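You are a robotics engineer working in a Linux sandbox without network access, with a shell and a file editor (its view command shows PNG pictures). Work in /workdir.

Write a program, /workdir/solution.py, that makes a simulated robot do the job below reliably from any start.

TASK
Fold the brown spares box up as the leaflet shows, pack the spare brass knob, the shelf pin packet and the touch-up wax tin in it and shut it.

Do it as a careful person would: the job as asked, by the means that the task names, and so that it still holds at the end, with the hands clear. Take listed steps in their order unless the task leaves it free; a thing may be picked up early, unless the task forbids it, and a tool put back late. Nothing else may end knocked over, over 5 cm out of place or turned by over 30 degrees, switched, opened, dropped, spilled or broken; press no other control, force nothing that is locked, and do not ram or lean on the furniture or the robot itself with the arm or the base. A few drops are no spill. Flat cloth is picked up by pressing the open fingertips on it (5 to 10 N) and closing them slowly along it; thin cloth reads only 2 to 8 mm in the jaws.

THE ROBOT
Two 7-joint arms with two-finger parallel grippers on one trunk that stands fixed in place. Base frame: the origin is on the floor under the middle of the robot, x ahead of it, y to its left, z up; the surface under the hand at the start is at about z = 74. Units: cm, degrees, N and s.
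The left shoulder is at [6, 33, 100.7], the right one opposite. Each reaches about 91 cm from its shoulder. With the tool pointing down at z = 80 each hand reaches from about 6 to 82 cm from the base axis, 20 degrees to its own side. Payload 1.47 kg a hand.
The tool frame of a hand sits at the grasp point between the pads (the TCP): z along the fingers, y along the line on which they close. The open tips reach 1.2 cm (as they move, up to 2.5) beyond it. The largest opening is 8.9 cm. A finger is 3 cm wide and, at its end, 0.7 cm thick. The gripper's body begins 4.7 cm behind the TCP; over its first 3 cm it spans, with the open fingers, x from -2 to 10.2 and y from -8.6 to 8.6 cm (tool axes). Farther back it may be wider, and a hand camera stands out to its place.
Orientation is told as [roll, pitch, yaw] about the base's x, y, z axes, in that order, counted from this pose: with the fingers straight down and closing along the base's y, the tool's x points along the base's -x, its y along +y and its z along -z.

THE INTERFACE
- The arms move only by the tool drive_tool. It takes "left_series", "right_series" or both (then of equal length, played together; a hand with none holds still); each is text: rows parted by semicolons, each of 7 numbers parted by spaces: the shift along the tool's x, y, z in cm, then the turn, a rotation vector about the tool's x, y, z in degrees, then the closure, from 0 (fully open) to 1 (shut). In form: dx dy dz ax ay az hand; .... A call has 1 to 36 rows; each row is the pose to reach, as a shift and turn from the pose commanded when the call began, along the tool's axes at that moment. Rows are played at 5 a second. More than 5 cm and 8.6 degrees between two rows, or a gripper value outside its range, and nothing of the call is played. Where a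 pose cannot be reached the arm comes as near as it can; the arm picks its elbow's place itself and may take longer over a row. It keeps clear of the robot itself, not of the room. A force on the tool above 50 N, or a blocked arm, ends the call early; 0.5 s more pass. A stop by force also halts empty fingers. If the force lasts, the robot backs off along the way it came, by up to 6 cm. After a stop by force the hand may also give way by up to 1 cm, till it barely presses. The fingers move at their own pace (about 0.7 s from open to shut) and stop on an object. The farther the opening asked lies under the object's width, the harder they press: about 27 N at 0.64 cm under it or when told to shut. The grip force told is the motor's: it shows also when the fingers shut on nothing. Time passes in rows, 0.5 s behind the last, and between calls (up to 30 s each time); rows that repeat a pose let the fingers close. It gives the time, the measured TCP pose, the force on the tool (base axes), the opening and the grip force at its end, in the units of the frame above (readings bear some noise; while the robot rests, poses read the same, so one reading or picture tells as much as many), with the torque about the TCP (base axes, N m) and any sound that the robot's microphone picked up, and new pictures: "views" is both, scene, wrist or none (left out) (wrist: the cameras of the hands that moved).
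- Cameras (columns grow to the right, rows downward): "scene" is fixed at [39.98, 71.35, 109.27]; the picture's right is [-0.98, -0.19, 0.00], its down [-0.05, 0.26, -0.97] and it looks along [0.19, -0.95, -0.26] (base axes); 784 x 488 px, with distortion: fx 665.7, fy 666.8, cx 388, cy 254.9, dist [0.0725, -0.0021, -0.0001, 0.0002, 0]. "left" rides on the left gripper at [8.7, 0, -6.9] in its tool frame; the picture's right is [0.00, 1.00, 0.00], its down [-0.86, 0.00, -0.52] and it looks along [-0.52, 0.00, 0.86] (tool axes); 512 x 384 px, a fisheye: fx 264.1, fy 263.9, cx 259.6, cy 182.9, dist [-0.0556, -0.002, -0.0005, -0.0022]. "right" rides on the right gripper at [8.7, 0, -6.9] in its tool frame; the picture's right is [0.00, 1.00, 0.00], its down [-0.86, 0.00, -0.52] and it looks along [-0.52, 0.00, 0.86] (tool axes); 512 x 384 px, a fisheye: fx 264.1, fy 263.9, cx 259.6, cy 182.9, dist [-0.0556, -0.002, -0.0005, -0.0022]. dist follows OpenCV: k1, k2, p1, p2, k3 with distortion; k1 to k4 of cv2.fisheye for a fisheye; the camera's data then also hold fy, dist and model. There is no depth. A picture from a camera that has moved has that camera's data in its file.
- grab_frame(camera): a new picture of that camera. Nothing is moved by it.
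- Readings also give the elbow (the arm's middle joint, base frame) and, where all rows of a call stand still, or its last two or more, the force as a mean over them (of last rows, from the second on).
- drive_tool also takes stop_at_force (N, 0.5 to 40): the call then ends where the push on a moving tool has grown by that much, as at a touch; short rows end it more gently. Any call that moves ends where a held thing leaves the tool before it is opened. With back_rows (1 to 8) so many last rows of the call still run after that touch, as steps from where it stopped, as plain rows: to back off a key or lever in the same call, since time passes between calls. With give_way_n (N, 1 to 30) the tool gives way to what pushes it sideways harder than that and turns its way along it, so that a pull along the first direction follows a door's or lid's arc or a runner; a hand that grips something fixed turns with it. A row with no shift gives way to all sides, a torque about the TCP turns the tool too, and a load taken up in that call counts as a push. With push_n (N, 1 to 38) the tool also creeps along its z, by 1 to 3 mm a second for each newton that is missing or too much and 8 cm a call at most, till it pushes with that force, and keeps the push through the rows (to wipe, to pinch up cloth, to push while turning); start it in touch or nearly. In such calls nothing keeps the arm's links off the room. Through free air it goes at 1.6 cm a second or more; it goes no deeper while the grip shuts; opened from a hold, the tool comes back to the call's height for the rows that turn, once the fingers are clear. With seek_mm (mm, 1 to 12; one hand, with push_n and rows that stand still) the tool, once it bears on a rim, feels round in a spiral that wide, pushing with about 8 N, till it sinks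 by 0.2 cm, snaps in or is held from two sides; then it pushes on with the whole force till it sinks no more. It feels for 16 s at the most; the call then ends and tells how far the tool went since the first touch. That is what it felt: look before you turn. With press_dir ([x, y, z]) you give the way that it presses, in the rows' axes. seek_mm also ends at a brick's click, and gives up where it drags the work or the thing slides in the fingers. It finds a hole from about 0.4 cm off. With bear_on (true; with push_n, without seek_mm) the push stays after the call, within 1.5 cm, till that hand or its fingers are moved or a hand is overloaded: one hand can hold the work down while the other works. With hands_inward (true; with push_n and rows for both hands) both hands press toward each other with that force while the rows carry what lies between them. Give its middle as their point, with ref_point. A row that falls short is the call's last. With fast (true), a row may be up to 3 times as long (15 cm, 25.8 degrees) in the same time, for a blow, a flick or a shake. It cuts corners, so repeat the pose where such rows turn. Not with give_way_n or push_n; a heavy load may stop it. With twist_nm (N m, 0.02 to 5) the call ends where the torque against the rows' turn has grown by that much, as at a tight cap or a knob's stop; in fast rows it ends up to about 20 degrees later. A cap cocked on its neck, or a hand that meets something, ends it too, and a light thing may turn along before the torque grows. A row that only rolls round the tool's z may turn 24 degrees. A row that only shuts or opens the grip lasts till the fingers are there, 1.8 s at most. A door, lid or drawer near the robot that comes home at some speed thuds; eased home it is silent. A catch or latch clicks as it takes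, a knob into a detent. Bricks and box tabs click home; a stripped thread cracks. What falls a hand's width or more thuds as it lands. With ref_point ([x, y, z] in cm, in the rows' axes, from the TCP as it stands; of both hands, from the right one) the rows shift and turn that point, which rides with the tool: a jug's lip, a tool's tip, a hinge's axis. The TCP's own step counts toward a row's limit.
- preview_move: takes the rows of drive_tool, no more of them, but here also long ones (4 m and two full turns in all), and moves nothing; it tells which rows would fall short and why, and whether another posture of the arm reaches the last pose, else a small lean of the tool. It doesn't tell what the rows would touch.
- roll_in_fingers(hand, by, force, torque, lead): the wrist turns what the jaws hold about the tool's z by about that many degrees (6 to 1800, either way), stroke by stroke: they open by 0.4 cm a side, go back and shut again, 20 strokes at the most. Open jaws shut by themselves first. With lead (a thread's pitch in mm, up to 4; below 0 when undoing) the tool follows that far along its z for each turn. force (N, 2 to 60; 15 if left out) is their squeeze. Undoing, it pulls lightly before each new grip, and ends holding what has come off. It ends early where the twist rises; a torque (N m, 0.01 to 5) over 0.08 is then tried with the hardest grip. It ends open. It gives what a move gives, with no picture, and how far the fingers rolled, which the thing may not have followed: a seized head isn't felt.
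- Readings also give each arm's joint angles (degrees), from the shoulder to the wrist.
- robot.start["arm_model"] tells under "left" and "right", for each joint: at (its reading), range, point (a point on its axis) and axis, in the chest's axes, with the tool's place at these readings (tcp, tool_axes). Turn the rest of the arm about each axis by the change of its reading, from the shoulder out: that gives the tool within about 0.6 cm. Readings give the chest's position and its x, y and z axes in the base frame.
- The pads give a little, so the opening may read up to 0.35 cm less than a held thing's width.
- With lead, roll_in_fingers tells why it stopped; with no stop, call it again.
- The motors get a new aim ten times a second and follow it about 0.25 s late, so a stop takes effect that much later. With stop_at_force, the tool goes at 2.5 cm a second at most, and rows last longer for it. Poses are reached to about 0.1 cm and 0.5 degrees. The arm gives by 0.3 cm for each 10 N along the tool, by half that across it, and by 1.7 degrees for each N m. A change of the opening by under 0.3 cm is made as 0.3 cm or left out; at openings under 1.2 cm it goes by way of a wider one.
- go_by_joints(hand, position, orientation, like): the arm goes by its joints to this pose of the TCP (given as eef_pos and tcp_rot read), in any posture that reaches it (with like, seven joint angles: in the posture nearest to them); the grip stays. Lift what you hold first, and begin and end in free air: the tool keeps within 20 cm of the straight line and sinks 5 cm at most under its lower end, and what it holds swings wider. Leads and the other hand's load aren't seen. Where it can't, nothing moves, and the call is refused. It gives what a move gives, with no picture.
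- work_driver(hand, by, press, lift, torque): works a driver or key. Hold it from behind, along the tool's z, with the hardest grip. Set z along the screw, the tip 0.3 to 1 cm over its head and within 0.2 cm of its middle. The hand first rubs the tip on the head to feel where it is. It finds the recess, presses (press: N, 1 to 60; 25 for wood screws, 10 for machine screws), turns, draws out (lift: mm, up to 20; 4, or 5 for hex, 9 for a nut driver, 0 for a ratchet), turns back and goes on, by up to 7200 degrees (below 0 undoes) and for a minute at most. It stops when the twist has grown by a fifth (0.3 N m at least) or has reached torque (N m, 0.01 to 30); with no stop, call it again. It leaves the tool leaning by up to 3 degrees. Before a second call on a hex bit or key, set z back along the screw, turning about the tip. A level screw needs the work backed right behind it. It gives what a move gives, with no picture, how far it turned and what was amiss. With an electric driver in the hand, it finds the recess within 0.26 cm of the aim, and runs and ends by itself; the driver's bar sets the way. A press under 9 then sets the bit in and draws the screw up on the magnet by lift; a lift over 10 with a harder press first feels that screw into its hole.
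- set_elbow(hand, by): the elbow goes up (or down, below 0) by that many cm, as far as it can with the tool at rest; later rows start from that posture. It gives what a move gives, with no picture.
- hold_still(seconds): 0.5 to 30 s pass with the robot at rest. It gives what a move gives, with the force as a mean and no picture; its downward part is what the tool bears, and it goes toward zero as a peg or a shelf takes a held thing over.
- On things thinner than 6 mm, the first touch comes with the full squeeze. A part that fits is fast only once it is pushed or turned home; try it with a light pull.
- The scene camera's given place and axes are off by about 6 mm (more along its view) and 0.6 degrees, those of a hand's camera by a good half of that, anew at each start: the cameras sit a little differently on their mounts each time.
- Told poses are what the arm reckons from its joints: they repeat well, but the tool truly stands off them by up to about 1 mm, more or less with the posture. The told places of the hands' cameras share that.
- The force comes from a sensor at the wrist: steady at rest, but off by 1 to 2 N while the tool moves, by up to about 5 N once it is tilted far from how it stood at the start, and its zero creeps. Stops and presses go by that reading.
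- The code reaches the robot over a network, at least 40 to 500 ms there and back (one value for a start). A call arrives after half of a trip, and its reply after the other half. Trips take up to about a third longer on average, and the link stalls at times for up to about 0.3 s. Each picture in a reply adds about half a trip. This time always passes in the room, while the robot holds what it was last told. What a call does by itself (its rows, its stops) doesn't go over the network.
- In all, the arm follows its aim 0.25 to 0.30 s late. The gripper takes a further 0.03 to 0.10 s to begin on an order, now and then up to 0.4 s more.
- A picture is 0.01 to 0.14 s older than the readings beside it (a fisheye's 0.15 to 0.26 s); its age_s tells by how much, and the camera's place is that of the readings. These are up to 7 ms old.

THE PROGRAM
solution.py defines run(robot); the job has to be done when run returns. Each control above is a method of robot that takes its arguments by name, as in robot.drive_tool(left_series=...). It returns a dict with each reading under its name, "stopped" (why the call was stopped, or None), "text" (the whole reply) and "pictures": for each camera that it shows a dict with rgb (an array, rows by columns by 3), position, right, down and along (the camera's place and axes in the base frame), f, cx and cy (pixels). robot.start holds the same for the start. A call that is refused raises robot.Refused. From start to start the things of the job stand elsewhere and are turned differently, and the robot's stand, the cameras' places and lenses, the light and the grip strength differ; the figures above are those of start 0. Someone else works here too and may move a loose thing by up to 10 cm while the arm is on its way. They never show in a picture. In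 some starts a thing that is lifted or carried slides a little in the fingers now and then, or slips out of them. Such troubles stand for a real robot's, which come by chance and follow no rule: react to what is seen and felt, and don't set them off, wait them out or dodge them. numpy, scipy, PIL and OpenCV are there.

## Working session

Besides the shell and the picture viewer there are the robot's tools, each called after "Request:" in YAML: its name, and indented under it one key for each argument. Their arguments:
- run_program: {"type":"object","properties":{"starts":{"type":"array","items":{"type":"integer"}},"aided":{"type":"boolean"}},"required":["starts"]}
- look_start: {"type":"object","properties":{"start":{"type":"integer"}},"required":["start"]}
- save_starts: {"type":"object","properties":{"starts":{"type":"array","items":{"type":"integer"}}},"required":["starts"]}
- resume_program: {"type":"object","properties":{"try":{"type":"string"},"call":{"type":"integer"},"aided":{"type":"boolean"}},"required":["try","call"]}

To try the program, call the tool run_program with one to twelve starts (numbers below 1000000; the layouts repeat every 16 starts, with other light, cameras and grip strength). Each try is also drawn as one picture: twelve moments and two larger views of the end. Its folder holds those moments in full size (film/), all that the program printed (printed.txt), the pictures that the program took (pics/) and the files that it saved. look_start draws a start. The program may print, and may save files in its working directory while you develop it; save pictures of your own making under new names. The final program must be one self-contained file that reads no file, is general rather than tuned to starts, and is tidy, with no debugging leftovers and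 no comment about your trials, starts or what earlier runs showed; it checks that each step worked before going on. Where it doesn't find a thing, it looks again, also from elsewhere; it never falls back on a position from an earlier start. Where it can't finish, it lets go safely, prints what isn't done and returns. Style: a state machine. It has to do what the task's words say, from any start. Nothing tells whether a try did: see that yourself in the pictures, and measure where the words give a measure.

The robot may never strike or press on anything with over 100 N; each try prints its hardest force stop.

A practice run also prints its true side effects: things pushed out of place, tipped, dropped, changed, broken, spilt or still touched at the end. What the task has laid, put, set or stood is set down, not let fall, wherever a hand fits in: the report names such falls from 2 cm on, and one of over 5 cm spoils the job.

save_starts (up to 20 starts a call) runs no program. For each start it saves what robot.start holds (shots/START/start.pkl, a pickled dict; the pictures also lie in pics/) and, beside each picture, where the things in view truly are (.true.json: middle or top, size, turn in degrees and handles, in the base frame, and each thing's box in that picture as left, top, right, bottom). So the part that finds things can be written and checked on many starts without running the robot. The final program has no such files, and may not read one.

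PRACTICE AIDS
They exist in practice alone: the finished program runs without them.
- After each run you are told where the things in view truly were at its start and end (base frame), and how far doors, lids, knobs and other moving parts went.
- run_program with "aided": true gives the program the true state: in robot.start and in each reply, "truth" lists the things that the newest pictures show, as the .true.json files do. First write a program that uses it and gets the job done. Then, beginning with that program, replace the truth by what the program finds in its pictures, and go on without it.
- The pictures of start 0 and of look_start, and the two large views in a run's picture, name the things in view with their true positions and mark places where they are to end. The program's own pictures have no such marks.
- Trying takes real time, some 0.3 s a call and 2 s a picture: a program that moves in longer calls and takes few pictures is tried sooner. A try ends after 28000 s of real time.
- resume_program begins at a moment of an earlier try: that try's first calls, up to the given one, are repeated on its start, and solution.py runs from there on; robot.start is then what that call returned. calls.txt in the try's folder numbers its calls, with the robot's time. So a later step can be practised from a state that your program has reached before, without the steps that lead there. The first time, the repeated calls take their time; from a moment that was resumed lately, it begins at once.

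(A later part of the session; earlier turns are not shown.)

```bash
cd /workdir; sed -n '/^== roll_front/,/^== raise_back/p' runs/052_start82/log.txt | grep -v '^   q' | cut -c1-210 | head -100
```

```text
== roll_front call 160 t 338.90 02:13:24
  see 167 [51.4 -5.5 183] q0.90 n1  | FW=52 WT=16 NS=80 NFE=86 NBE=90 FS=80 FFE=86 FBE=89 off=(0.3 0.2 0.4)
ears (0.32 0.28 7.00) (-0.06 6.90 4.03) 
  see 174 [51.4 -5.5 183] q0.83 n2 FW*=48 WT*=21 IW*=5 NBE=89 | FW=52 WT=16 NS=92 NFE=89 NBE=95 FS=92 FFE=89 FBE=92 off=(0.2 0.2 0.3)
roll (0.08 -0.31 4.60) (-1.21 -0.13 9.50) (-0.18 6.99 3.64) | FW=90 WT=71 IW=32 NS=92 NFE=90 NBE=95 FS=92 FFE=90 FBE=92 off=(0.3 0.2 0.2)
rolled (2.06 1.09 4.20) (-0.01 -6.41 1.73) 1.40 5.10 | FW=90 WT=70 IW=109 NS=92 NFE=90 NBE=93 FS=92 FFE=90 FBE=92 off=(0.3 -0.2 -0.2)
== seat_tabs call 184 t 383.40 02:16:33
pinch (0.81 -1.65 -0.30) (-0.06 -6.85 1.88) 0.95 8.80 | FW=90 WT=70 IW=110 NS=90 NFE=90 NBE=96 FS=92 FFE=90 FBE=95 off=(0.3 -0.0 -0.4)
stroke (5.23 -5.10 12.00) (-0.12 -6.72 1.77) 0 | FW=90 WT=70 IW=110 NS=90 NFE=90 NBE=97 FS=92 FFE=90 FBE=96 off=(0.3 0.1 -0.6)
== lock_front call 190 t 392.20 02:17:19
  see 192 [50.8 -5.4 182] q0.78 n10 FW*=91 WT=75 NBE=89 FBE=87 | FW=90 WT=70 IW=108 NS=90 NFE=90 NBE=97 FS=92 FFE=90 FBE=96 off=(-0.2 0.2 0.1)
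lock 8 (2.55 -1.21 8.00) (-0.03 -6.69 5.04) 0 
lock 16 (5.94 -3.76 15.90) (-0.03 -6.61 5.00) 0 
lock 26 (9.55 -5.92 25.90) (-0.05 -6.56 4.99) 0 
== free_wall_top call 197 t 408.30 02:18:31
  see 199 [50.8 -5.3 182] q0.75 n20 FW*=56 NBE=89 FBE=87 | FW=53 WT=54 IW=64 NS=91 NFE=88 NBE=97 FS=92 FFE=90 FBE=97 off=(-0.2 0.3 0.5)
FAILED free_wall_top the front wall stands at 57 degrees | FW=53 WT=54 IW=64 NS=91 NFE=88 NBE=97 FS=92 FFE=90 FBE=97 off=(-0.2 0.3 0.5)
  see 209 [50.7 -5.6 182] q0.86 n1 FW=56 NS=91 FS=91 | FW=51 WT=48 IW=58 NS=76 NFE=87 NBE=90 FS=81 FFE=86 FBE=89 off=(-0.0 0.1 0.3)
== roll_front call 209 t 441.80 02:20:38
  see 214 [50.9 -5.5 182] q0.90 n1 FW=56 NS=91 FS=91 | FW=51 WT=48 IW=58 NS=76 NFE=87 NBE=90 FS=81 FFE=86 FBE=89 off=(0.3 0.2 -0.1)
ears (-0.59 0.32 4.60) (0.01 7.00 3.92) 
  see 221 [50.9 -5.5 182] q0.88 n2 FW*=52 WT*=34 IW*=48 | FW=51 WT=48 IW=58 NS=92 NFE=89 NBE=94 FS=92 FFE=89 FBE=91 off=(0.3 0.2 0.2)
roll (-0.01 -3.10 1.00) (-1.58 0.66 9.90) (-0.34 7.02 3.61) | FW=78 WT=48 IW=58 NS=92 NFE=89 NBE=94 FS=92 FFE=89 FBE=91 off=(0.3 0.2 0.1)
rolled (1.88 2.24 -0.20) (-0.00 -6.63 1.52) 1.32 3.50 | FW=90 WT=70 IW=110 NS=92 NFE=90 NBE=92 FS=92 FFE=90 FBE=91 off=(0.3 -0.2 -0.3)
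== seat_tabs call 230 t 486.50 02:23:39
pinch (1.34 -1.75 -0.70) (0.06 -6.86 1.86) 0.95 7.00 | FW=90 WT=70 IW=110 NS=92 NFE=90 NBE=94 FS=92 FFE=90 FBE=94 off=(0.4 -0.0 -0.3) tilt 1
stroke (4.57 -3.96 8.60) (0.02 -6.87 1.65) 0 | FW=90 WT=70 IW=110 NS=92 NFE=90 NBE=94 FS=92 FFE=90 FBE=94 off=(0.4 -0.0 -0.3)
== lock_front call 236 t 495.00 02:24:29
  see 238 [50.4 -4.7 182] q0.79 n10 FW*=55 NS=81 FS=81 | FW=53 WT=54 IW=65 NS=91 NFE=88 NBE=89 FS=92 FFE=89 FBE=90 off=(0.1 0.1 -0.6)
FAILED lock_front the front wall stands at 55 degrees | FW=53 WT=54 IW=65 NS=91 NFE=88 NBE=90 FS=92 FFE=89 FBE=90 off=(0.1 0.1 -0.6)
  see 248 [50.0 -4.8 181] q0.87 n1  | FW=51 WT=48 IW=60 NS=78 NFE=87 NBE=85 FS=81 FFE=86 FBE=87 off=(-0.0 0.1 -0.0)
== roll_front call 248 t 526.00 02:26:27
  see 253 [50.3 -4.8 182] q0.89 n1  | FW=51 WT=48 IW=60 NS=78 NFE=87 NBE=85 FS=81 FFE=86 FBE=87 off=(0.2 0.1 -0.2)
ears (0.01 0.20 6.50) (-0.09 6.93 4.11) 
  see 260 [50.0 -4.7 182] q0.83 n2 FW*=52 WT*=41 IW*=41 | FW=51 WT=48 IW=60 NS=92 NFE=89 NBE=89 FS=92 FFE=89 FBE=92 off=(-0.0 0.2 -0.3)
roll (-0.18 -2.70 1.10) (-0.89 0.53 9.50) (-0.46 6.99 3.68) | FW=79 WT=48 IW=60 NS=92 NFE=89 NBE=90 FS=92 FFE=89 FBE=92 off=(0.0 0.2 -0.3)
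rolled (0.62 4.18 -0.70) (-0.01 -6.49 1.48) 1.32 3.80 | FW=90 WT=70 IW=110 NS=92 NFE=90 NBE=88 FS=92 FFE=90 FBE=90 off=(0.0 -0.1 -0.5) tilt 1
== seat_tabs call 269 t 571.60 02:29:51
pinch (1.65 -1.75 1.90) (-0.00 -6.95 1.90) 0.95 8.00 | FW=90 WT=70 IW=110 NS=92 NFE=90 NBE=88 FS=92 FFE=90 FBE=90 off=(0.1 -0.1 -0.3)
stroke (4.86 -4.94 12.40) (-0.09 -6.94 1.72) 0 | FW=90 WT=70 IW=110 NS=92 NFE=90 NBE=88 FS=92 FFE=90 FBE=90 off=(0.1 -0.1 -0.3)
== lock_front call 275 t 580.30 02:30:38
  see 277 [49.8 -4.4 181] q0.80 n5 FW*=91 WT=75 | FW=90 WT=70 IW=109 NS=92 NFE=90 NBE=88 FS=92 FFE=90 FBE=90 off=(-0.2 0.2 0.1)
lock 8 (3.16 -1.77 7.90) (-0.07 -6.73 5.31) 0 
lock 16 (5.35 -2.31 14.90) (-0.06 -6.67 5.22) 0 
lock 26 (10.81 -4.32 26.30) (-0.10 -6.50 5.11) 0 
== free_wall_top call 282 t 594.20 02:31:43
  see 284 [49.8 -4.4 181] q0.72 n20 FW*=86 WT=75 IW=104 | FW=86 WT=66 IW=60 NS=92 NFE=90 NBE=89 FS=92 FFE=90 FBE=90 off=(-0.1 0.2 -0.0)
pinch (0.94 -2.72 2.50) (-0.03 -6.88 2.13) 4.67 25.70 | FW=62 WT=28 IW=83 NS=92 NFE=89 NBE=91 FS=92 FFE=89 FBE=92 off=(-0.1 0.3 0.2)
pinch (4.71 -8.11 12.50) (-0.05 -7.11 1.99) 4.67 26.00 | FW=59 WT=31 IW=83 NS=92 NFE=89 NBE=91 FS=92 FFE=89 FBE=92 off=(-0.1 0.3 -0.2)
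FAILED free_wall_top the inner wall did not come flat to the front wall | FW=59 WT=31 IW=83 NS=92 NFE=89 NBE=91 FS=92 FFE=89 FBE=92 off=(-0.1 0.3 -0.2)
  see 300 [49.6 -4.7 181] q0.86 n5 FW*=51 WT=50 | FW=52 WT=42 IW=64 NS=76 NFE=86 NBE=88 FS=81 FFE=86 FBE=89 off=(-0.0 0.1 0.3)
== roll_front call 300 t 638.30 02:35:09
  see 305 [49.9 -4.6 181] q0.90 n1 WT=50 | FW=52 WT=42 IW=64 NS=76 NFE=86 NBE=88 FS=81 FFE=86 FBE=89 off=(0.2 0.2 0.0)
ears (-0.30 0.11 7.10) (-0.10 6.93 4.05) 
  see 312 [49.7 -4.6 181] q0.83 n2 FW*=52 WT*=43 IW*=38 FBE=87 | FW=52 WT=42 IW=64 NS=92 NFE=89 NBE=92 FS=92 FFE=89 FBE=94 off=(0.0 0.2 -0.1)
roll (-0.66 -2.59 0.60) (-0.90 -0.08 9.60) (-0.47 6.94 3.63) | FW=77 WT=42 IW=64 NS=92 NFE=89 NBE=92 FS=92 FFE=89 FBE=93 off=(0.0 0.2 -0.1)
rolled (0.05 2.40 -0.60) (-0.06 -6.65 1.50) 1.27 3.40 | FW=90 WT=70 IW=110 NS=92 NFE=90 NBE=92 FS=92 FFE=90 FBE=92 off=(0.0 -0.3 0.2) tilt 1
== seat_tabs call 321 t 685.20 02:38:56
pinch (1.88 -1.14 -0.20) (-0.03 -6.92 1.82) 1.00 8.80 | FW=90 WT=70 IW=109 BW=2 NS=92 NFE=90 NBE=94 FS=92 FFE=90 FBE=94 off=(0.1 -0.2 -0.5) tilt 2
stroke (4.06 -1.89 6.30) (-0.09 -6.85 1.35) 0 | FW=90 WT=71 IW=109 NS=92 NFE=90 NBE=95 FS=92 FFE=90 FBE=95 off=(0.1 -0.0 -0.7)
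== lock_front call 327 t 693.80 02:39:50
  see 329 [49.2 -4.0 181] q0.76 n20 FW*=53 | FW=53 WT=54 IW=66 NS=92 NFE=88 NBE=90 FS=92 FFE=89 FBE=92 off=(-0.2 0.1 0.4)
FAILED lock_front the front wall stands at 53 degrees | FW=53 WT=54 IW=66 NS=92 NFE=88 NBE=90 FS=92 FFE=89 FBE=92 off=(-0.2 0.0 0.2)
  see 339 [49.1 -4.0 180] q0.87 n1 NS=91 FS=91 | FW=52 WT=49 IW=60 NS=79 NFE=87 NBE=86 FS=81 FFE=86 FBE=89 off=(-0.0 0.1 0.2)
== roll_front call 339 t 728.30 02:42:09
  see 344 [49.3 -3.9 180] q0.90 n1 NS=91 FS=91 | FW=52 WT=49 IW=60 NS=79 NFE=87 NBE=86 FS=81 FFE=86 FBE=89 off=(0.2 0.1 -0.0)
ears (0.20 0.50 7.10) (-0.02 6.92 4.16) 
  see 351 [49.2 -3.8 181] q0.82 n2 FW*=54 WT*=39 IW*=38 FBE=87 | FW=52 WT=49 IW=60 NS=92 NFE=89 NBE=92 FS=92 FFE=89 FBE=93 off=(0.1 0.3 -0.5)
roll (-0.23 -2.70 0.90) (-1.09 0.61 9.20) (-0.32 7.09 3.63) | FW=76 WT=49 IW=60 NS=92 NFE=89 NBE=92 FS=92 FFE=89 FBE=93 off=(0.1 0.3 -0.3)
rolled (0.53 2.29 -0.40) (-0.04 -6.57 1.54) 1.32 4.50 | FW=90 WT=70 IW=110 NS=92 NFE=90 NBE=92 FS=92 FFE=90 FBE=94 off=(0.2 -0.2 0.1)
== seat_tabs call 360 t 772.90 02:45:15
pinch (0.17 -2.20 0.70) (-0.08 -6.92 1.88) 0.93 7.00 | FW=90 WT=70 IW=110 NS=92 NFE=90 NBE=92 FS=92 FFE=90 FBE=94 off=(0.2 -0.1 0.1)
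stroke (3.55 -3.84 11.30) (-0.15 -6.92 1.64) 0 | FW=90 WT=70 IW=110 NS=92 NFE=90 NBE=92 FS=92 FFE=90 FBE=94 off=(0.2 -0.1 0.1)
== lock_front call 366 t 781.80 02:46:03
  see 368 [48.4 -3.6 181] q0.75 n20 FW*=90 WT=75 FBE=87 | FW=90 WT=70 IW=109 NS=92 NFE=90 NBE=92 FS=92 FFE=90 FBE=94 off=(-0.6 0.1 0.1)
lock 8 (3.09 -0.93 6.70) (-0.04 -6.80 5.04) 0 
lock 16 (6.87 -2.48 15.00) (-0.05 -6.79 5.01) 0 
lock 26 (10.05 -4.61 25.20) (-0.06 -6.76 5.00) 0 
== free_wall_top call 373 t 803.00 02:47:52
  see 375 [48.8 -3.4 181] q0.78 n10 FW*=57 NS=81 FS=81 FBE=87 | FW=52 WT=54 IW=66 NS=92 NFE=90 NBE=93 FS=92 FFE=90 FBE=94 off=(-0.2 0.3 0.0)
FAILED free_wall_top the front wall stands at 57 degrees | FW=52 WT=54 IW=66 NS=92 NFE=90 NBE=93 FS=92 FFE=90 FBE=95 off=(-0.2 0.3 0.0)
  see 385 [49.0 -3.5 181] q0.87 n1 FW=57 | FW=52 WT=51 IW=63 NS=84 NFE=86 NBE=90 FS=84 FFE=87 FBE=89 off=(0.0 0.1 -0.1)
== roll_front call 385 t 833.80 02:49:55
  see 390 [49.2 -3.5 181] q0.88 n1 FW=57 | FW=52 WT=51 IW=63 NS=84 NFE=86 NBE=90 FS=84 FFE=87 FBE=89 off=(0.2 0.2 -0.3)
ears (0.00 0.20 6.80) (-0.11 6.95 4.15) 
  see 397 [49.0 -3.3 181] q0.80 n2 FW*=54 WT*=28 IW*=83 NBE=89 FBE=87 | FW=52 WT=51 IW=63 NS=92 NFE=89 NBE=96 FS=92 FFE=89 FBE=95 off=(-0.0 0.3 -0.0)
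roll (-0.23 -2.30 -0.40) (-0.79 0.41 9.20) (-0.49 7.09 3.55) | FW=76 WT=51 IW=63 NS=92 NFE=89 NBE=96 FS=92 FFE=89 FBE=95 off=(-0.0 0.3 -0.0)
rolled (0.03 2.10 -0.30) (-0.08 -6.61 1.59) 1.32 4.10 | FW=90 WT=70 IW=110 NS=92 NFE=90 NBE=93 FS=92 FFE=90 FBE=93 off=(0.1 -0.2 0.3) tilt 1
== seat_tabs call 406 t 877.20 02:53:18
pinch (-1.31 -1.08 2.00) (-0.15 -6.90 2.00) 0.93 16.80 | FW=90 WT=70 IW=110 NS=92 NFE=90 NBE=95 FS=92 FFE=90 FBE=94 off=(0.1 -0.0 -0.0)
stroke (5.40 -7.67 19.30) (-0.14 -6.89 2.00) 0 | FW=90 WT=70 IW=110 NS=92 NFE=90 NBE=95 FS=92 FFE=90 FBE=95 off=(0.1 -0.0 0.1)
== lock_front call 412 t 885.90 02:54:13
  see 414 [48.7 -3.0 181] q0.76 n20 FW*=92 NBE=89 FBE=87 | FW=90 WT=70 IW=108 NS=92 NFE=90 NBE=95 FS=92 FFE=90 FBE=95 off=(-0.3 0.3 -0.1)
lock 8 (1.86 -2.43 6.50) (0.01 -6.69 5.30) 0 
lock 16 (4.42 -5.37 14.60) (-0.01 -6.68 5.27) 0 
lock 26 (8.05 -9.82 25.80) (-0.01 -6.66 5.25) 0 
== free_wall_top call 419 t 906.70 02:56:15
  see 421 [48.7 -3.1 181] q0.78 n10 FW*=91 NBE=89 FBE=87 | FW=90 WT=72 IW=107 NS=92 NFE=90 NBE=95 FS=92 FFE=90 FBE=95 off=(-0.3 0.2 -0.3)
pinch (-0.00 -0.10 -0.20) (-0.02 -6.82 1.93) 0.93 16.60 | FW=90 WT=72 IW=108 NS=92 NFE=90 NBE=94 FS=92 FFE=90 FBE=93 off=(-0.3 0.0 0.1)
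   >> 426 drive_tool ['stopped in row 4 (right hand): the held thing left the tool; the commanded pose is now the measured one']
```

```bash
cd /workdir && for s in 85 96; do echo "### $s"; sed -n '/^== close_wings/,$p' runs/052_start$s/log.txt | grep -E '^(  see|FAILED|pressed|==|  NOT)' | cut -c1-230 ; done; echo; sed -n '/^== pack/,/^== close_wings/p' runs/052_start85/log.txt | grep -v '^   q'| cut -c1-200 | tail -28;  head -14 runs/052_start87/log.txt | cut -c1-200
```

```text
### 85
== close_wings call 345 t 636.80 02:32:17
  see 348 [50.3 -5.4 185] q0.89 n2 WT=90 IW=90 BW*=45 | FW=90 WT=83 IW=96 BW=43 LF=48 NS=92 NFE=90 NBE=88 NW=52 FS=92 FFE=90 FBE=90 FWg=52 off=(0.2 -0.0 0.2)
  see 371 [50.8 -4.5 187] q0.81 n3 WT=90 IW=90 L*=63 | FW=90 WT=83 IW=96 BW=90 L=62 LF=48 NS=91 NFE=90 NBE=90 NW=89 FS=91 FFE=90 FBE=90 FWg=89 off=(0.2 0.1 0.1)
== tuck_flap call 371 t 677.80 02:35:45
pressed (3.43 -1.71 11.90) (-0.03 -0.30 0.10) (-0.03 -5.83 5.17) | FW=90 WT=83 IW=96 BW=89 L=91 LF=89 NS=90 NFE=90 NBE=90 NW=88 FS=90 FFE=90 FBE=90 FWg=88 off=(0.2 -0.2 0.1)
  see 391 [50.6 -4.3 187] q0.87 n4 WT=90 IW=90 L*=86 LF=15 | FW=89 WT=83 IW=96 BW=89 L=91 LF=88 NS=90 NFE=90 NBE=90 NW=88 FS=90 FFE=90 FBE=90 FWg=88 off=(0.1 0.0 0.1)
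FAILED tuck_flap the lid flap stands at 15 degrees | FW=89 WT=83 IW=96 BW=89 L=91 LF=88 NS=90 NFE=90 NBE=90 NW=88 FS=90 FFE=90 FBE=90 FWg=88 off=(0.1 0.0 0.1)
  see 401 [50.7 -4.3 187] q0.81 n1 WT=90 IW=90 LF=15 | FW=89 WT=83 IW=96 BW=89 L=91 LF=88 NS=90 NFE=90 NBE=90 NW=88 FS=90 FFE=90 FBE=90 FWg=88 off=(0.1 0.0 -0.2)
== close_wings call 401 t 731.10 02:39:08
== tuck_flap call 401 t 731.10 02:39:08
pressed (3.96 -3.01 12.40) (0.41 0.05 0.00) (0.04 -5.71 5.15) | FW=91 WT=85 IW=96 BW=89 L=91 LF=87 NS=90 NFE=90 NBE=90 NW=88 FS=90 FFE=90 FBE=90 FWg=88 off=(0.1 -0.2 0.1)
  see 415 [50.5 -4.1 187] q0.87 n4 WT=90 IW=90 L*=86 LF=15 | FW=90 WT=85 IW=96 BW=88 L=91 LF=87 NS=90 NFE=90 NBE=90 NW=88 FS=90 FFE=90 FBE=90 FWg=88 off=(0.0 0.0 0.0)
FAILED tuck_flap the lid flap stands at 15 degrees | FW=90 WT=85 IW=96 BW=88 L=91 LF=87 NS=90 NFE=90 NBE=90 NW=88 FS=90 FFE=90 FBE=90 FWg=88 off=(0.0 0.0 0.0)
  see 425 [50.8 -4.1 187] q0.80 n1 WT=90 IW=90 LF=15 | FW=90 WT=85 IW=96 BW=88 L=91 LF=87 NS=90 NFE=90 NBE=90 NW=88 FS=90 FFE=90 FBE=90 FWg=88 off=(0.3 -0.0 -0.1)
== close_wings call 425 t 769.70 02:41:03
== tuck_flap call 425 t 769.70 02:41:03
pressed (2.96 -2.89 13.20) (-0.21 -0.07 0.00) (-0.02 -5.59 5.13) | FW=90 WT=85 IW=95 BW=88 L=92 LF=87 NS=90 NFE=90 NBE=90 NW=88 FS=90 FFE=90 FBE=90 FWg=88 off=(0.3 -0.3 0.1)
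  see 439 [50.4 -3.8 187] q0.92 n4 IW=90 L*=84 | FW=90 WT=85 IW=95 BW=88 L=92 LF=87 NS=90 NFE=90 NBE=90 NW=88 FS=90 FFE=90 FBE=90 FWg=88 off=(-0.1 -0.0 0.2)
FAILED tuck_flap the lid stands at 84 degrees | FW=90 WT=85 IW=95 BW=88 L=92 LF=87 NS=90 NFE=90 NBE=90 NW=88 FS=90 FFE=90 FBE=90 FWg=88 off=(-0.1 -0.0 0.2)
  see 449 [50.5 -3.5 187] q0.91 n1 IW=90 L=84 | FW=90 WT=85 IW=95 BW=88 L=92 LF=87 NS=90 NFE=90 NBE=90 NW=88 FS=90 FFE=90 FBE=90 FWg=88 off=(0.1 0.4 0.2)
== close_wings call 449 t 808.10 02:42:45
== tuck_flap call 449 t 808.10 02:42:45
pressed (2.82 -1.66 13.00) (-0.05 -0.40 0.00) (-0.07 -5.65 5.12) | FW=90 WT=86 IW=95 BW=88 L=92 LF=87 NS=90 NFE=90 NBE=90 NW=88 FS=90 FFE=90 FBE=90 FWg=88 off=(0.1 -0.3 -0.2)
  see 463 [50.4 -3.1 187] q0.88 n4 L*=89 LF=15 | FW=90 WT=86 IW=95 BW=88 L=92 LF=87 NS=90 NFE=90 NBE=90 NW=88 FS=90 FFE=90 FBE=90 FWg=88 off=(0.0 0.1 0.2)
FAILED tuck_flap the lid flap stands at 15 degrees | FW=90 WT=86 IW=95 BW=88 L=92 LF=87 NS=90 NFE=90 NBE=90 NW=88 FS=90 FFE=90 FBE=90 FWg=88 off=(0.0 0.1 0.2)
  see 473 [50.6 -3.2 187] q0.82 n2 LF=15 | FW=90 WT=86 IW=95 BW=88 L=92 LF=87 NS=90 NFE=90 NBE=90 NW=88 FS=90 FFE=90 FBE=90 FWg=88 off=(0.2 0.0 -0.2)
== close_wings call 473 t 845.70 02:44:28
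== tuck_flap call 473 t 845.70 02:44:28
pressed (2.47 -3.64 12.80) (0.09 -0.11 0.10) (-0.11 -5.69 5.11) | FW=90 WT=86 IW=94 BW=88 L=92 LF=87 NS=90 NFE=90 NBE=90 NW=88 FS=90 FFE=90 FBE=90 FWg=88 off=(0.2 -0.3 -0.0)
  see 487 [50.4 -3.0 187] q0.86 n4 L*=88 | FW=90 WT=86 IW=94 BW=88 L=92 LF=87 NS=90 NFE=90 NBE=90 NW=88 FS=90 FFE=90 FBE=90 FWg=88 off=(0.0 -0.1 0.2)
### 96
== close_wings call 302 t 651.30 02:33:15
  see 305 [50.3 -13.0 182] q0.92 n2 BW*=42 NW=47 | FW=89 WT=86 IW=93 BW=43 LF=49 NS=92 NFE=90 NBE=89 NW=53 FS=92 FFE=90 FBE=90 FWg=53 off=(0.0 0.2 0.1)
  see 328 [50.6 -12.6 183] q0.84 n3 L*=59 | FW=89 WT=86 IW=93 BW=90 L=62 LF=48 NS=91 NFE=90 NBE=90 NW=90 FS=91 FFE=90 FBE=90 FWg=89 off=(0.0 -0.2 0.3)
== tuck_flap call 328 t 697.90 02:37:10
pressed (2.65 -3.23 12.50) (-0.57 0.73 0.00) (0.00 -5.70 5.12) | FW=90 WT=87 IW=93 BW=89 L=91 LF=88 NS=90 NFE=90 NBE=90 NW=88 FS=90 FFE=90 FBE=90 FWg=88 off=(0.1 -0.2 -0.2)
  see 348 [50.5 -12.0 183] q0.93 n4 L*=93 LF=15 | FW=89 WT=87 IW=93 BW=89 L=91 LF=88 NS=90 NFE=90 NBE=90 NW=88 FS=90 FFE=90 FBE=90 FWg=88 off=(0.0 0.3 -0.0)
FAILED tuck_flap the lid flap stands at 15 degrees | FW=89 WT=87 IW=93 BW=89 L=91 LF=88 NS=90 NFE=90 NBE=90 NW=88 FS=90 FFE=90 FBE=90 FWg=88 off=(0.0 0.3 -0.0)
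  see 358 [50.5 -12.3 183] q0.86 n1 LF=15 | FW=89 WT=87 IW=93 BW=89 L=91 LF=88 NS=90 NFE=90 NBE=90 NW=88 FS=90 FFE=90 FBE=90 FWg=88 off=(0.0 0.0 -0.1)
== close_wings call 358 t 756.90 02:40:44
== tuck_flap call 358 t 756.90 02:40:44
pressed (2.79 -2.53 11.60) (0.13 0.69 -0.20) (-0.06 -5.61 5.11) | FW=90 WT=88 IW=92 BW=89 L=91 LF=88 NS=90 NFE=90 NBE=90 NW=88 FS=90 FFE=90 FBE=90 FWg=88 off=(-0.0 -0.3 -0.1)
  see 372 [50.6 -11.9 182] q0.89 n4 L*=91 LF=48 | FW=90 WT=88 IW=92 BW=89 L=91 LF=87 NS=90 NFE=90 NBE=90 NW=88 FS=90 FFE=90 FBE=90 FWg=88 off=(0.0 0.1 0.0)
FAILED tuck_flap the lid flap stands at 48 degrees | FW=90 WT=88 IW=92 BW=89 L=91 LF=87 NS=90 NFE=90 NBE=90 NW=88 FS=90 FFE=90 FBE=90 FWg=88 off=(0.0 0.1 0.0)
  see 382 [50.5 -12.0 182] q0.90 n1 LF=48 | FW=90 WT=88 IW=92 BW=89 L=91 LF=87 NS=90 NFE=90 NBE=90 NW=88 FS=90 FFE=90 FBE=90 FWg=88 off=(0.0 0.0 -0.1)
== close_wings call 382 t 801.40 02:42:44
== tuck_flap call 382 t 801.40 02:42:44
pressed (3.62 -1.96 11.90) (-0.17 0.61 -0.40) (0.07 -5.59 5.11) | FW=90 WT=88 IW=92 BW=88 L=92 LF=87 NS=90 NFE=90 NBE=90 NW=88 FS=90 FFE=90 FBE=90 FWg=88 off=(0.0 -0.1 -0.1)
  see 396 [50.6 -11.8 182] q0.89 n4 L*=90 | FW=90 WT=88 IW=92 BW=88 L=92 LF=87 NS=90 NFE=90 NBE=90 NW=88 FS=90 FFE=90 FBE=90 FWg=88 off=(0.1 0.1 0.4)

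grip 0.59 2.96 28.10 (0.20 -0.02 0.40) 
  see 290 [50.3 -5.4 186] q0.89 n1 WT=90 IW=90 | FW=90 WT=83 IW=96 BW=43 LF=48 NS=92 NFE=90 NBE=88 NW=52 FS=92 FFE=90 FBE=90 FWg=52 off=(0.2 -0.0 -0.2)
   >> 292 drive_tool ["stopped in row 14 (left hand): the force on the tool changed by as much as was asked; the commanded pose now lies on the row's lin"]
set (0.21 -2.75 0.44) (-0.09 0.11 0.30) 2.96 
found spare brass knob [49.8 -2.6 90] | true (49.70 -2.80 75.70) 95.00 
== pack call 296 t 558.80 02:28:21
found shelf pin packet [60.8 30.0 24] | true (60.90 29.70 75.30) -156.00 
pick shelf pin packet [60.9 30.0 25] (23.96 0 3.40 2.21) | true (60.90 29.70 75.30) -156.00 
grip 0.55 3.33 28.00 (0.00 0.00 0.30) 
  see 306 [50.2 -5.4 186] q0.89 n1 WT=90 IW=90 | FW=90 WT=83 IW=96 BW=43 LF=48 NS=92 NFE=90 NBE=88 NW=52 FS=92 FFE=90 FBE=90 FWg=52 off=(0.1 -0.0 -0.4)
   >> 308 drive_tool ["stopped in row 14 (left hand): the force on the tool changed by as much as was asked; the commanded pose now lies on the row's lin"]
set (3.57 1.30 0.44) (-0.11 -0.09 0.30) 3.33 
found shelf pin packet [46.6 -6.9 6] | true (46.60 -7.10 75.20) -174.00 
== pack call 312 t 585.50 02:29:50
found touch-up wax tin [63.3 22.8 180] | true (63.30 22.30 75.30) -162.00 
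pick touch-up wax tin [63.2 22.8 180] (290 0 4.50 0.90) | true (62.50 27.30 75.30) -162.00 
grip 0.55 0.20 0.10 (0.32 0.17 3.10) 
FAILED pack the touch-up wax tin is not in the fingers | FW=90 WT=83 IW=96 BW=43 LF=48 NS=92 NFE=90 NBE=88 NW=52 FS=92 FFE=90 FBE=90 FWg=52 off=(0.1 0.0 -0.4)
  see 327 [50.3 -5.2 186] q0.86 n1 WT=90 IW=90 | FW=90 WT=83 IW=96 BW=43 LF=48 NS=92 NFE=90 NBE=88 NW=52 FS=92 FFE=90 FBE=90 FWg=52 off=(0.2 0.2 0.1)
== pack call 327 t 605.40 02:30:47
found touch-up wax tin [62.9 29.4 45] | true (62.90 28.80 75.30) -158.00 
pick touch-up wax tin [62.6 28.9 90] (350 0 4.50 0.79) | true (62.90 28.80 75.30) -158.00 
grip 0.55 4.45 28.00 (0.32 0.17 0.30) 
  see 337 [50.3 -5.4 185] q0.89 n1 WT=90 IW=90 | FW=90 WT=83 IW=96 BW=43 LF=48 NS=92 NFE=90 NBE=88 NW=52 FS=92 FFE=90 FBE=90 FWg=52 off=(0.2 -0.0 0.1)
set (-3.53 1.00 0.49) (0.21 0.08 1.40) 4.45 
found touch-up wax tin [53.7 -5.7 135] | true (54.20 -6.10 75.20) -143.00 
== pack call 343 t 629.60 02:32:04
== close_wings call 345 t 636.80 02:32:17
== survey call 0 t 0 01:46:23
plan 43.00 [52.0 -6.0 184] [68.1 23.9 37] {knob:[74.9 28.7 22], packet:[68.6 23.9 132], tin:[63.1 19.5 63]} 
FAULTS 7 (None, None, None)
   q l (44 -34 -46 128 -24 73 -154) (75 -24 -22 130 -10 78 -140) r (-90 -24 -22 112 -35 73 -154) (44 45 126 130 -9 84 -130)
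== slide_blank call 6 t 7.90 01:46:46
  NOT SEEN 9 0.58
FAILED slide_blank the box was not found in the pictures |  off=(0.4 -0.2 0.4)
  see 18 [64.1 -5.5 196] q0.67 n4  |  off=(-0.1 -0.1 0.6)
   q l (28 12 -14 111 4 46 -79) (44 16 -14 114 30 57 -45) r (4 40 -34 49 22 65 -124) (19 54 -21 78 39 91 -120)
== survey call 18 t 25.00 01:47:39
  NOT SEEN 24 0.73
plan 44.00 [53.0 -6.0 183] [68.1 23.9 37] {knob:[75.2 28.5 32], packet:[69.0 23.7 131], tin:[63.3 19.3 135]} 
   q l (32 -24 -22 102 -9 72 -158) (47 -3 -9 129 0 81 -154) r (4 -24 -22 49 -9 72 -157) (47 54 -6 130 38 91 -120)
== slide_blank call 30 t 43.50 01:48:32
```

```bash
cd /workdir && sed -n '/^== free_wall_top call 419/,/^== raise_back/p' runs/052_start82/log.txt | grep -v '^   q' | cut -c1-190; echo ---; sed -n '/^== free_wall_top/,/^== raise_back/p' runs/049_start43/log.txt | grep -v '^   q' | cut -c1-190;  echo ---; sed -n '/^== free_wall_top call 339/,/^== raise_back/p' runs/050_start16/log.txt | grep -v '^   q' | cut -c1-190; echo; for d in runs/052_*; do echo "## $d"; grep -E '^(roll|pinch|stroke|lock 8)' $d/log.txt | head -5 | cut -c1-150; done
```

```text
== free_wall_top call 419 t 906.70 02:56:15
  see 421 [48.7 -3.1 181] q0.78 n10 FW*=91 NBE=89 FBE=87 | FW=90 WT=72 IW=107 NS=92 NFE=90 NBE=95 FS=92 FFE=90 FBE=95 off=(-0.3 0.2 -0.3)
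pinch (-0.00 -0.10 -0.20) (-0.02 -6.82 1.93) 0.93 16.60 | FW=90 WT=72 IW=108 NS=92 NFE=90 NBE=94 FS=92 FFE=90 FBE=93 off=(-0.3 0.0 0.1)
   >> 426 drive_tool ['stopped in row 4 (right hand): the held thing left the tool; the commanded pose is now the measured one']
spread 3.80 3.85 (-0.10 0.20 6.00) | FW=90 WT=72 IW=108 NS=92 NFE=90 NBE=94 FS=92 FFE=90 FBE=90 off=(-0.2 0.0 -0.1)
spread 4.40 4.45 (-0.39 0.71 8.10) | FW=90 WT=72 IW=108 NS=90 NFE=90 NBE=94 FS=92 FFE=90 FBE=90 off=(-0.2 0.0 -0.3)
spread 4.80 4.88 (-0.59 0.41 7.60) | FW=90 WT=72 IW=108 NS=90 NFE=90 NBE=94 FS=92 FFE=90 FBE=90 off=(-0.2 0.0 -0.3)
spread 5.20 5.35 (-0.70 0.11 6.70) | FW=90 WT=72 IW=108 NS=90 NFE=90 NBE=95 FS=92 FFE=90 FBE=90 off=(-0.2 0.0 -0.1)
spread 2 1.95 (-0.39 0.31 0.40) | FW=90 WT=72 IW=108 NS=89 NFE=90 NBE=92 FS=92 FFE=90 FBE=89 off=(-0.2 0.1 -0.1)
stroke (3.52 -4.46 15.70) (-0.07 -6.77 1.93) 0 | FW=90 WT=73 IW=107 NS=88 NFE=90 NBE=90 FS=92 FFE=90 FBE=89 off=(-0.3 0.1 -0.3)
== lock_front call 443 t 943.90 03:00:09
  see 445 [49.0 -3.0 181] q0.86 n5 FW*=91 | FW=90 WT=74 IW=105 NS=88 NFE=90 NBE=90 FS=91 FFE=90 FBE=89 off=(0.0 0.2 0.1)
   >> 447 drive_tool ['heard: click, click']
lock 8 (1.49 -1.32 6.70) (-0.07 -6.65 5.23) 2 
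lock 16 (3.75 -4.14 16.30) (-0.07 -6.59 5.17) 2 
  see 454 [49.1 -3.1 181] q0.83 n1 WT=90 IW=90 | FW=90 WT=80 IW=98 NS=89 NFE=90 NBE=90 FS=89 FFE=90 FBE=89 off=(0.1 0.1 0.0)
== raise_back call 454 t 966.10 03:01:31
---
== free_wall_top call 197 t 396.70 22:56:19
pinch (0.67 -1.91 -0.10) (-0.01 -6.93 1.91) 0.97 6.40 | FW=90 WT=70 IW=110 NS=92 NFE=90 NBE=95 FS=92 FFE=90 FBE=96 off=(-0.2 -0.1 -0.6)
spread 3.80 3.80 (0.20 0.30 4.80) | FW=90 WT=70 IW=110 NS=92 NFE=90 NBE=91 FS=92 FFE=90 FBE=91 off=(-0.1 -0.0 -0.6)
spread 4.40 4.44 (-0.30 0.10 5.50) | FW=90 WT=71 IW=109 NS=91 NFE=90 NBE=91 FS=92 FFE=90 FBE=92 off=(-0.2 -0.1 -0.6)
spread 4.80 4.88 (0.00 0.00 5.70) | FW=90 WT=71 IW=109 NS=90 NFE=90 NBE=92 FS=91 FFE=90 FBE=92 off=(-0.2 -0.1 -0.6)
spread 5.20 5.36 (-0.21 -0.40 5.90) | FW=90 WT=72 IW=108 NS=90 NFE=90 NBE=92 FS=90 FFE=90 FBE=92 off=(-0.2 -0.1 -0.6)
spread 2 2.05 (-0.40 -0.19 -0.10) | FW=90 WT=72 IW=108 NS=91 NFE=90 NBE=90 FS=92 FFE=90 FBE=89 off=(-0.2 -0.1 -0.4)
stroke (2.47 -1.84 7.60) (-0.14 -6.74 1.65) 0 | FW=90 WT=79 IW=101 NS=90 NFE=90 NBE=90 FS=91 FFE=90 FBE=89 off=(-0.3 0.1 -0.2)
== lock_front call 218 t 425.90 22:58:41
   >> 220 drive_tool ['heard: click, click']
lock 8 (1.59 -0.62 6.80) (-0.01 -6.59 5.16) 2 
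lock 16 (4.95 -3.77 15.70) (-0.04 -6.47 5.12) 2 
  see 227 [50.7 -14.7 181] q0.87 n1 WT=90 IW=90 | FW=89 WT=83 IW=96 NS=89 NFE=90 NBE=89 FS=91 FFE=90 FBE=89 off=(-0.0 -0.0 -0.1)
== raise_back call 227 t 445.50 22:59:43
---
== free_wall_top call 339 t 602.70 00:22:54
   >> 340 drive_tool ['stops so far: 1, the hardest at 50 N']
   >> 341 drive_tool ['stops so far: 1, the hardest at 50 N']
   >> 342 drive_tool ['stops so far: 1, the hardest at 50 N']
pinch (1.30 -2.30 0.30) (0.02 -6.86 1.82) 0.94 15.30 | FW=90 WT=70 IW=110 NS=92 NFE=90 NBE=96 FS=92 FFE=90 FBE=94 off=(0.2 0.1 -0.5)
   >> 344 drive_tool ['stops so far: 1, the hardest at 50 N', 'stopped in row 4 (right hand): the held thing left the tool; the commanded pose is now the measured one']
   >> 345 drive_tool ['stops so far: 1, the hardest at 50 N']
   >> 346 drive_tool ['stops so far: 1, the hardest at 50 N']
   >> 347 drive_tool ['stops so far: 1, the hardest at 50 N']
spread 3.80 3.88 (-0.22 0.18 3.20) | FW=90 WT=70 IW=110 NS=88 NFE=90 NBE=88 FS=92 FFE=90 FBE=88 off=(0.1 0.1 0.1)
   >> 349 drive_tool ['stops so far: 1, the hardest at 50 N']
spread 4.40 4.48 (-0.73 0.34 3.40) | FW=90 WT=70 IW=110 NS=88 NFE=90 NBE=88 FS=92 FFE=90 FBE=88 off=(0.1 0.1 -0.1)
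   >> 351 drive_tool ['stops so far: 1, the hardest at 50 N']
spread 4.80 5.00 (-1.95 0.53 2.90) | FW=90 WT=70 IW=110 NS=88 NFE=90 NBE=88 FS=92 FFE=90 FBE=89 off=(0.2 0.1 -0.1)
   >> 353 drive_tool ['stops so far: 1, the hardest at 50 N']
spread 5.20 5.42 (-1.74 0.35 2.50) | FW=90 WT=70 IW=110 NS=88 NFE=90 NBE=88 FS=92 FFE=90 FBE=89 off=(0.2 0.1 -0.5)
   >> 355 drive_tool ['stops so far: 1, the hardest at 50 N']
spread 2 2.03 (0.42 -0.26 -0.10) | FW=90 WT=70 IW=110 NS=88 NFE=90 NBE=88 FS=92 FFE=90 FBE=88 off=(0.1 0.1 -0.1)
   >> 357 drive_tool ['stops so far: 1, the hardest at 50 N']
   >> 358 drive_tool ['stops so far: 1, the hardest at 50 N']
stroke (1.59 -2.07 7.90) (-0.14 -6.73 1.63) 0 | FW=90 WT=71 IW=109 NS=88 NFE=90 NBE=88 FS=92 FFE=90 FBE=88 off=(0.3 0.2 -0.3)
   >> 360 drive_tool ['stops so far: 1, the hardest at 50 N']
   >> 361 drive_tool ['stops so far: 1, the hardest at 50 N']
== lock_front call 361 t 625.30 00:24:59
   >> 362 drive_tool ['stops so far: 1, the hardest at 50 N']
   >> 363 drive_tool ['stops so far: 1, the hardest at 50 N']
lock 8 (0.92 -1.33 7.00) (-0.13 -6.68 5.18) 0 
   >> 364 drive_tool ['heard: click, click', 'stops so far: 1, the hardest at 50 N']
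lock 16 (3.41 -2.31 15.90) (-0.14 -6.51 5.05) 2 
   >> 365 drive_tool ['stops so far: 1, the hardest at 50 N']
   >> 366 drive_tool ['stops so far: 1, the hardest at 50 N']
   >> 367 drive_tool ['stops so far: 1, the hardest at 50 N']
   >> 368 drive_tool ['stops so far: 1, the hardest at 50 N']
  see 370 [49.2 -22.0 175] q0.89 n1 WT=90 IW=90 | FW=89 WT=83 IW=96 NS=89 NFE=90 NBE=88 FS=90 FFE=90 FBE=88 off=(-0.1 0.1 -0.1)
== raise_back call 370 t 643.20 00:25:57

## runs/052_start81
roll (1.19 -0.15 4.80) (-0.48 0.52 5.30) (0.00 7.05 2.54) | FW=90 WT=71 IW=32 NS=92 NFE=90 NBE=97 FS=92 FFE=90 FBE=97 off=(0.0 0.2 -0.1)
rolled (-0.13 1.81 3.10) (-0.06 -6.47 1.70) 1.32 4.00 | FW=90 WT=76 IW=104 NS=92 NFE=90 NBE=94 FS=92 FFE=90 FBE=94 off=(0.0 -0.1 -0.1)
pinch (-0.91 -2.57 -0.10) (-0.06 -6.92 1.87) 0.96 14.30 | FW=90 WT=78 IW=102 NS=92 NFE=90 NBE=95 FS=92 FFE=90 FBE=95 off=(0.0 -0.1 -0.1)
stroke (3.92 -6.87 13.40) (-0.08 -6.84 1.88) 0 | FW=90 WT=78 IW=102 NS=92 NFE=90 NBE=96 FS=92 FFE=90 FBE=96 off=(0.0 0.0 -0.3)
lock 8 (2.15 -1.38 7.40) (-0.03 -6.63 5.14) 2 
## runs/052_start82
roll (0.08 -0.31 4.60) (-1.21 -0.13 9.50) (-0.18 6.99 3.64) | FW=90 WT=71 IW=32 NS=92 NFE=90 NBE=95 FS=92 FFE=90 FBE=92 off=(0.3 0.2 0.2)
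rolled (2.06 1.09 4.20) (-0.01 -6.41 1.73) 1.40 5.10 | FW=90 WT=70 IW=109 NS=92 NFE=90 NBE=93 FS=92 FFE=90 FBE=92 off=(0.3 -0.2 -0.2)
pinch (0.81 -1.65 -0.30) (-0.06 -6.85 1.88) 0.95 8.80 | FW=90 WT=70 IW=110 NS=90 NFE=90 NBE=96 FS=92 FFE=90 FBE=95 off=(0.3 -0.0 -0.4)
stroke (5.23 -5.10 12.00) (-0.12 -6.72 1.77) 0 | FW=90 WT=70 IW=110 NS=90 NFE=90 NBE=97 FS=92 FFE=90 FBE=96 off=(0.3 0.1 -0.6)
lock 8 (2.55 -1.21 8.00) (-0.03 -6.69 5.04) 0 
## runs/052_start85
roll (-0.29 0.12 4.20) (0.39 1.07 6.40) (-0.09 6.92 2.67) | FW=90 WT=70 IW=32 NS=92 NFE=90 NBE=98 FS=92 FFE=90 FBE=98 off=(-0.0 0.2 -0.0)
rolled (-0.49 2.55 1.50) (-0.08 -6.51 1.74) 1.29 0.30 | FW=90 WT=71 IW=108 NS=92 NFE=90 NBE=95 FS=92 FFE=90 FBE=97 off=(-0.1 -0.1 -0.4)
pinch (-0.29 2.73 -0.20) (0.06 -6.82 1.86) 0.95 18.30 | FW=90 WT=77 IW=104 NS=92 NFE=90 NBE=91 FS=92 FFE=90 FBE=90 off=(0.0 0.1 0.2)
stroke (6.12 -2.59 14.50) (0.06 -6.82 1.85) 0 | FW=90 WT=77 IW=104 NS=92 NFE=90 NBE=91 FS=92 FFE=90 FBE=90 off=(0.0 0.1 0.2)
lock 8 (3.48 -1.68 8.50) (-0.08 -6.62 5.19) 2 
## runs/052_start86
roll (0.13 0.49 5.40) (0.20 -0.01 3.00) (0.03 6.98 3.98) | FW=90 WT=71 IW=34 NS=92 NFE=90 NBE=106 FS=92 FFE=90 FBE=104 off=(-0.0 1.0 -0.0)
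rolled (1.40 -0.09 3.60) (-0.03 -6.59 1.57) 1.28 22.00 | FW=90 WT=73 IW=105 NS=92 NFE=90 NBE=92 FS=92 FFE=90 FBE=90 off=(-0.0 -0.3 -0.4)
pinch (0.06 -2.21 2.10) (-0.04 -6.87 1.91) 0.97 18.60 | FW=90 WT=77 IW=103 NS=92 NFE=90 NBE=95 FS=92 FFE=90 FBE=93 off=(-0.1 -0.0 -0.4)
stroke (4.49 -5.19 13.90) (-0.07 -6.82 1.91) 0 | FW=90 WT=77 IW=103 NS=92 NFE=90 NBE=96 FS=92 FFE=90 FBE=94 off=(-0.1 0.0 -0.5)
lock 8 (2.48 -2.24 8.30) (-0.07 -6.66 5.15) 2 
## runs/052_start87
roll (0.29 -0.22 5.20) (-1.04 -0.74 4.50) (-0.30 7.08 2.40) | FW=90 WT=70 IW=33 NS=92 NFE=90 NBE=101 FS=92 FFE=90 FBE=100 off=(-0.1 0.4 -0.1)
rolled (-0.07 2.31 0.30) (0.03 -6.57 1.51) 1.32 3.50 | FW=90 WT=78 IW=102 NS=92 NFE=90 NBE=97 FS=92 FFE=90 FBE=96 off=(0.1 -0.2 0.1)
pinch (0.49 -2.03 0.80) (0.03 -6.92 1.87) 0.96 14.50 | FW=90 WT=79 IW=102 NS=92 NFE=90 NBE=98 FS=92 FFE=90 FBE=97 off=(0.0 -0.0 -0.3)
stroke (5.30 -5.60 14.60) (-0.01 -6.82 1.87) 0 | FW=90 WT=79 IW=101 NS=92 NFE=90 NBE=99 FS=92 FFE=90 FBE=98 off=(0.0 0.0 -0.3)
lock 8 (3.04 -1.35 7.90) (0.09 -6.69 5.10) 2 
## runs/052_start88
roll (-1.11 -0.38 4.00) (-0.30 0.01 5.30) (-0.16 7.01 2.43) | FW=90 WT=70 IW=33 NS=92 NFE=90 NBE=100 FS=92 FFE=90 FBE=100 off=(-0.1 0.3 0.3)
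rolled (0.59 -0.71 0.40) (-0.01 -6.63 1.53) 1.36 4.30 | FW=90 WT=77 IW=103 NS=92 NFE=90 NBE=95 FS=92 FFE=90 FBE=96 off=(-0.2 -0.3 -0.8)
pinch (0.05 -2.30 0.90) (0.02 -6.98 1.93) 0.94 9.80 | FW=90 WT=78 IW=102 NS=92 NFE=90 NBE=96 FS=92 FFE=90 FBE=98 off=(-0.2 -0.1 -0.5)
stroke (4.27 -6.19 13.10) (-0.04 -6.82 1.91) 0 | FW=90 WT=79 IW=101 NS=92 NFE=90 NBE=97 FS=92 FFE=90 FBE=99 off=(-0.2 -0.0 -0.7)
lock 8 (2.19 -2.21 6.80) (0.02 -6.67 5.25) 2 
## runs/052_start90
roll (1.17 -0.47 5.10) (-0.09 0.21 5.80) (0.04 6.96 2.46) | FW=90 WT=70 IW=32 NS=92 NFE=90 NBE=100 FS=92 FFE=90 FBE=99 off=(0.0 0.3 -0.6)
rolled (-0.19 1.82 3.80) (-0.02 -6.47 1.75) 1.32 4.00 | FW=90 WT=76 IW=104 NS=92 NFE=90 NBE=97 FS=92 FFE=90 FBE=96 off=(0.1 -0.1 -0.4)
pinch (0.17 -0.51 0.90) (-0.02 -6.89 1.99) 0.95 17.70 | FW=90 WT=79 IW=102 NS=92 NFE=90 NBE=98 FS=92 FFE=90 FBE=96 off=(0.1 -0.1 -0.2)
stroke (6.14 -6.00 15.30) (-0.02 -6.88 1.99) 0 | FW=90 WT=79 IW=102 NS=92 NFE=90 NBE=98 FS=92 FFE=90 FBE=96 off=(0.1 -0.1 -0.2)
lock 8 (3.39 -2.19 8.30) (0.01 -6.63 5.13) 2 
## runs/052_start91
roll (0.07 -1.50 4.80) (-0.10 0.00 6.00) (-0.20 7.07 2.55) | FW=90 WT=70 IW=30 NS=92 NFE=90 NBE=102 FS=92 FFE=90 FBE=101 off=(-0.0 0.5 0.1)
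rolled (0.67 -1.91 4.90) (0.06 -6.47 1.69) 1.25 22.50 | FW=90 WT=73 IW=106 NS=91 NFE=90 NBE=98 FS=92 FFE=90 FBE=96 off=(0.1 -0.1 -0.5)
pinch (2.23 -3.64 1.20) (0.05 -6.84 1.89) 0.96 12.70 | FW=90 WT=78 IW=102 NS=91 NFE=90 NBE=99 FS=92 FFE=90 FBE=98 off=(0.1 0.0 -0.7)
stroke (5.38 -6.70 13.00) (-0.08 -6.71 1.88) 0 | FW=90 WT=79 IW=102 NS=90 NFE=90 NBE=101 FS=92 FFE=90 FBE=99 off=(-0.0 0.2 -0.9)
lock 8 (1.81 -1.59 7.50) (0.00 -6.65 5.02) 2 
## runs/052_start92
roll (0.30 -0.20 4.40) (0.50 0.30 6.20) (-0.18 6.92 2.69) | FW=90 WT=70 IW=28 NS=92 NFE=90 NBE=99 FS=92 FFE=90 FBE=98 off=(-0.1 0.2 -0.3)
rolled (0.08 2.90 0.00) (0.08 -6.54 1.53) 1.29 5.60 | FW=90 WT=75 IW=105 NS=92 NFE=90 NBE=96 FS=92 FFE=90 FBE=96 off=(-0.2 -0.1 -0.6)
pinch (1.51 -2.39 1.90) (-0.03 -6.92 1.94) 0.96 10.50 | FW=90 WT=76 IW=104 NS=92 NFE=90 NBE=97 FS=92 FFE=90 FBE=97 off=(-0.2 0.0 -0.8)
stroke (4.53 -5.28 12.50) (-0.05 -6.88 1.93) 0 | FW=90 WT=77 IW=104 NS=92 NFE=90 NBE=98 FS=92 FFE=90 FBE=97 off=(-0.3 0.0 -0.6)
lock 8 (2.22 -1.16 7.10) (-0.07 -6.59 5.03) 2 
## runs/052_start93
roll (0.05 -0.41 4.60) (-1.31 0.85 8.70) (-0.24 6.94 3.48) | FW=90 WT=70 IW=32 NS=92 NFE=90 NBE=94 FS=92 FFE=90 FBE=92 off=(0.2 0.1 -0.2)
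rolled (-1.37 1.26 1.50) (0.03 -6.56 1.57) 1.31 9.30 | FW=90 WT=79 IW=101 NS=90 NFE=90 NBE=93 FS=92 FFE=90 FBE=94 off=(0.2 -0.2 -0.4)
pinch (-0.21 -2.79 0.70) (0.01 -6.88 1.86) 0.97 15.60 | FW=90 WT=80 IW=101 NS=90 NFE=90 NBE=94 FS=92 FFE=90 FBE=96 off=(0.2 -0.1 -0.8)
stroke (4.23 -7.12 15.70) (-0.02 -6.84 1.85) 0 | FW=90 WT=80 IW=101 NS=90 NFE=90 NBE=95 FS=92 FFE=90 FBE=97 off=(0.2 -0.1 -0.6)
lock 8 (1.84 -1.70 7.40) (-0.05 -6.64 5.19) 2 
## runs/052_start95
roll (0.07 -0.70 4.90) (0.79 -0.24 4.40) (0.06 6.88 2.26) | FW=90 WT=71 IW=33 NS=92 NFE=90 NBE=104 FS=92 FFE=90 FBE=104 off=(-0.2 0.6 0.2)
rolled (0.79 -0.14 0.80) (-0.05 -6.71 1.56) 1.28 4.30 | FW=90 WT=80 IW=101 NS=92 NFE=90 NBE=96 FS=92 FFE=90 FBE=96 off=(-0.3 -0.3 -0.1)
pinch (-0.49 -1.88 -0.30) (0.01 -6.89 1.89) 0.96 16.90 | FW=90 WT=80 IW=100 NS=92 NFE=90 NBE=99 FS=92 FFE=90 FBE=99 off=(-0.3 -0.0 0.4)
stroke (3.99 -4.78 12.90) (-0.11 -6.73 1.87) 2 | FW=90 WT=80 IW=100 NS=92 NFE=90 NBE=101 FS=92 FFE=90 FBE=101 off=(-0.4 0.1 0.1)
lock 8 (2.16 -0.90 7.60) (-0.05 -6.60 5.19) 2 
## runs/052_start96
roll (0.49 -0.22 4.80) (-0.20 0.01 5.40) (-0.00 6.99 2.60) | FW=90 WT=71 IW=31 NS=92 NFE=90 NBE=97 FS=92 FFE=90 FBE=98 off=(0.1 0.2 0.1)
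rolled (0.62 0.68 4.40) (0.00 -6.49 1.72) 1.28 4.00 | FW=90 WT=78 IW=103 NS=92 NFE=90 NBE=94 FS=92 FFE=90 FBE=96 off=(0.1 -0.1 -0.3)
pinch (-1.12 -0.77 -0.10) (-0.02 -6.94 1.87) 0.95 10.00 | FW=90 WT=79 IW=101 NS=92 NFE=90 NBE=95 FS=92 FFE=90 FBE=96 off=(0.1 -0.1 -0.1)
stroke (4.52 -5.74 13.00) (-0.05 -6.89 1.86) 0 | FW=90 WT=80 IW=101 NS=92 NFE=90 NBE=95 FS=92 FFE=90 FBE=96 off=(0.1 -0.1 -0.1)
lock 8 (3.80 -3.22 9.00) (-0.04 -6.70 5.19) 2 
```

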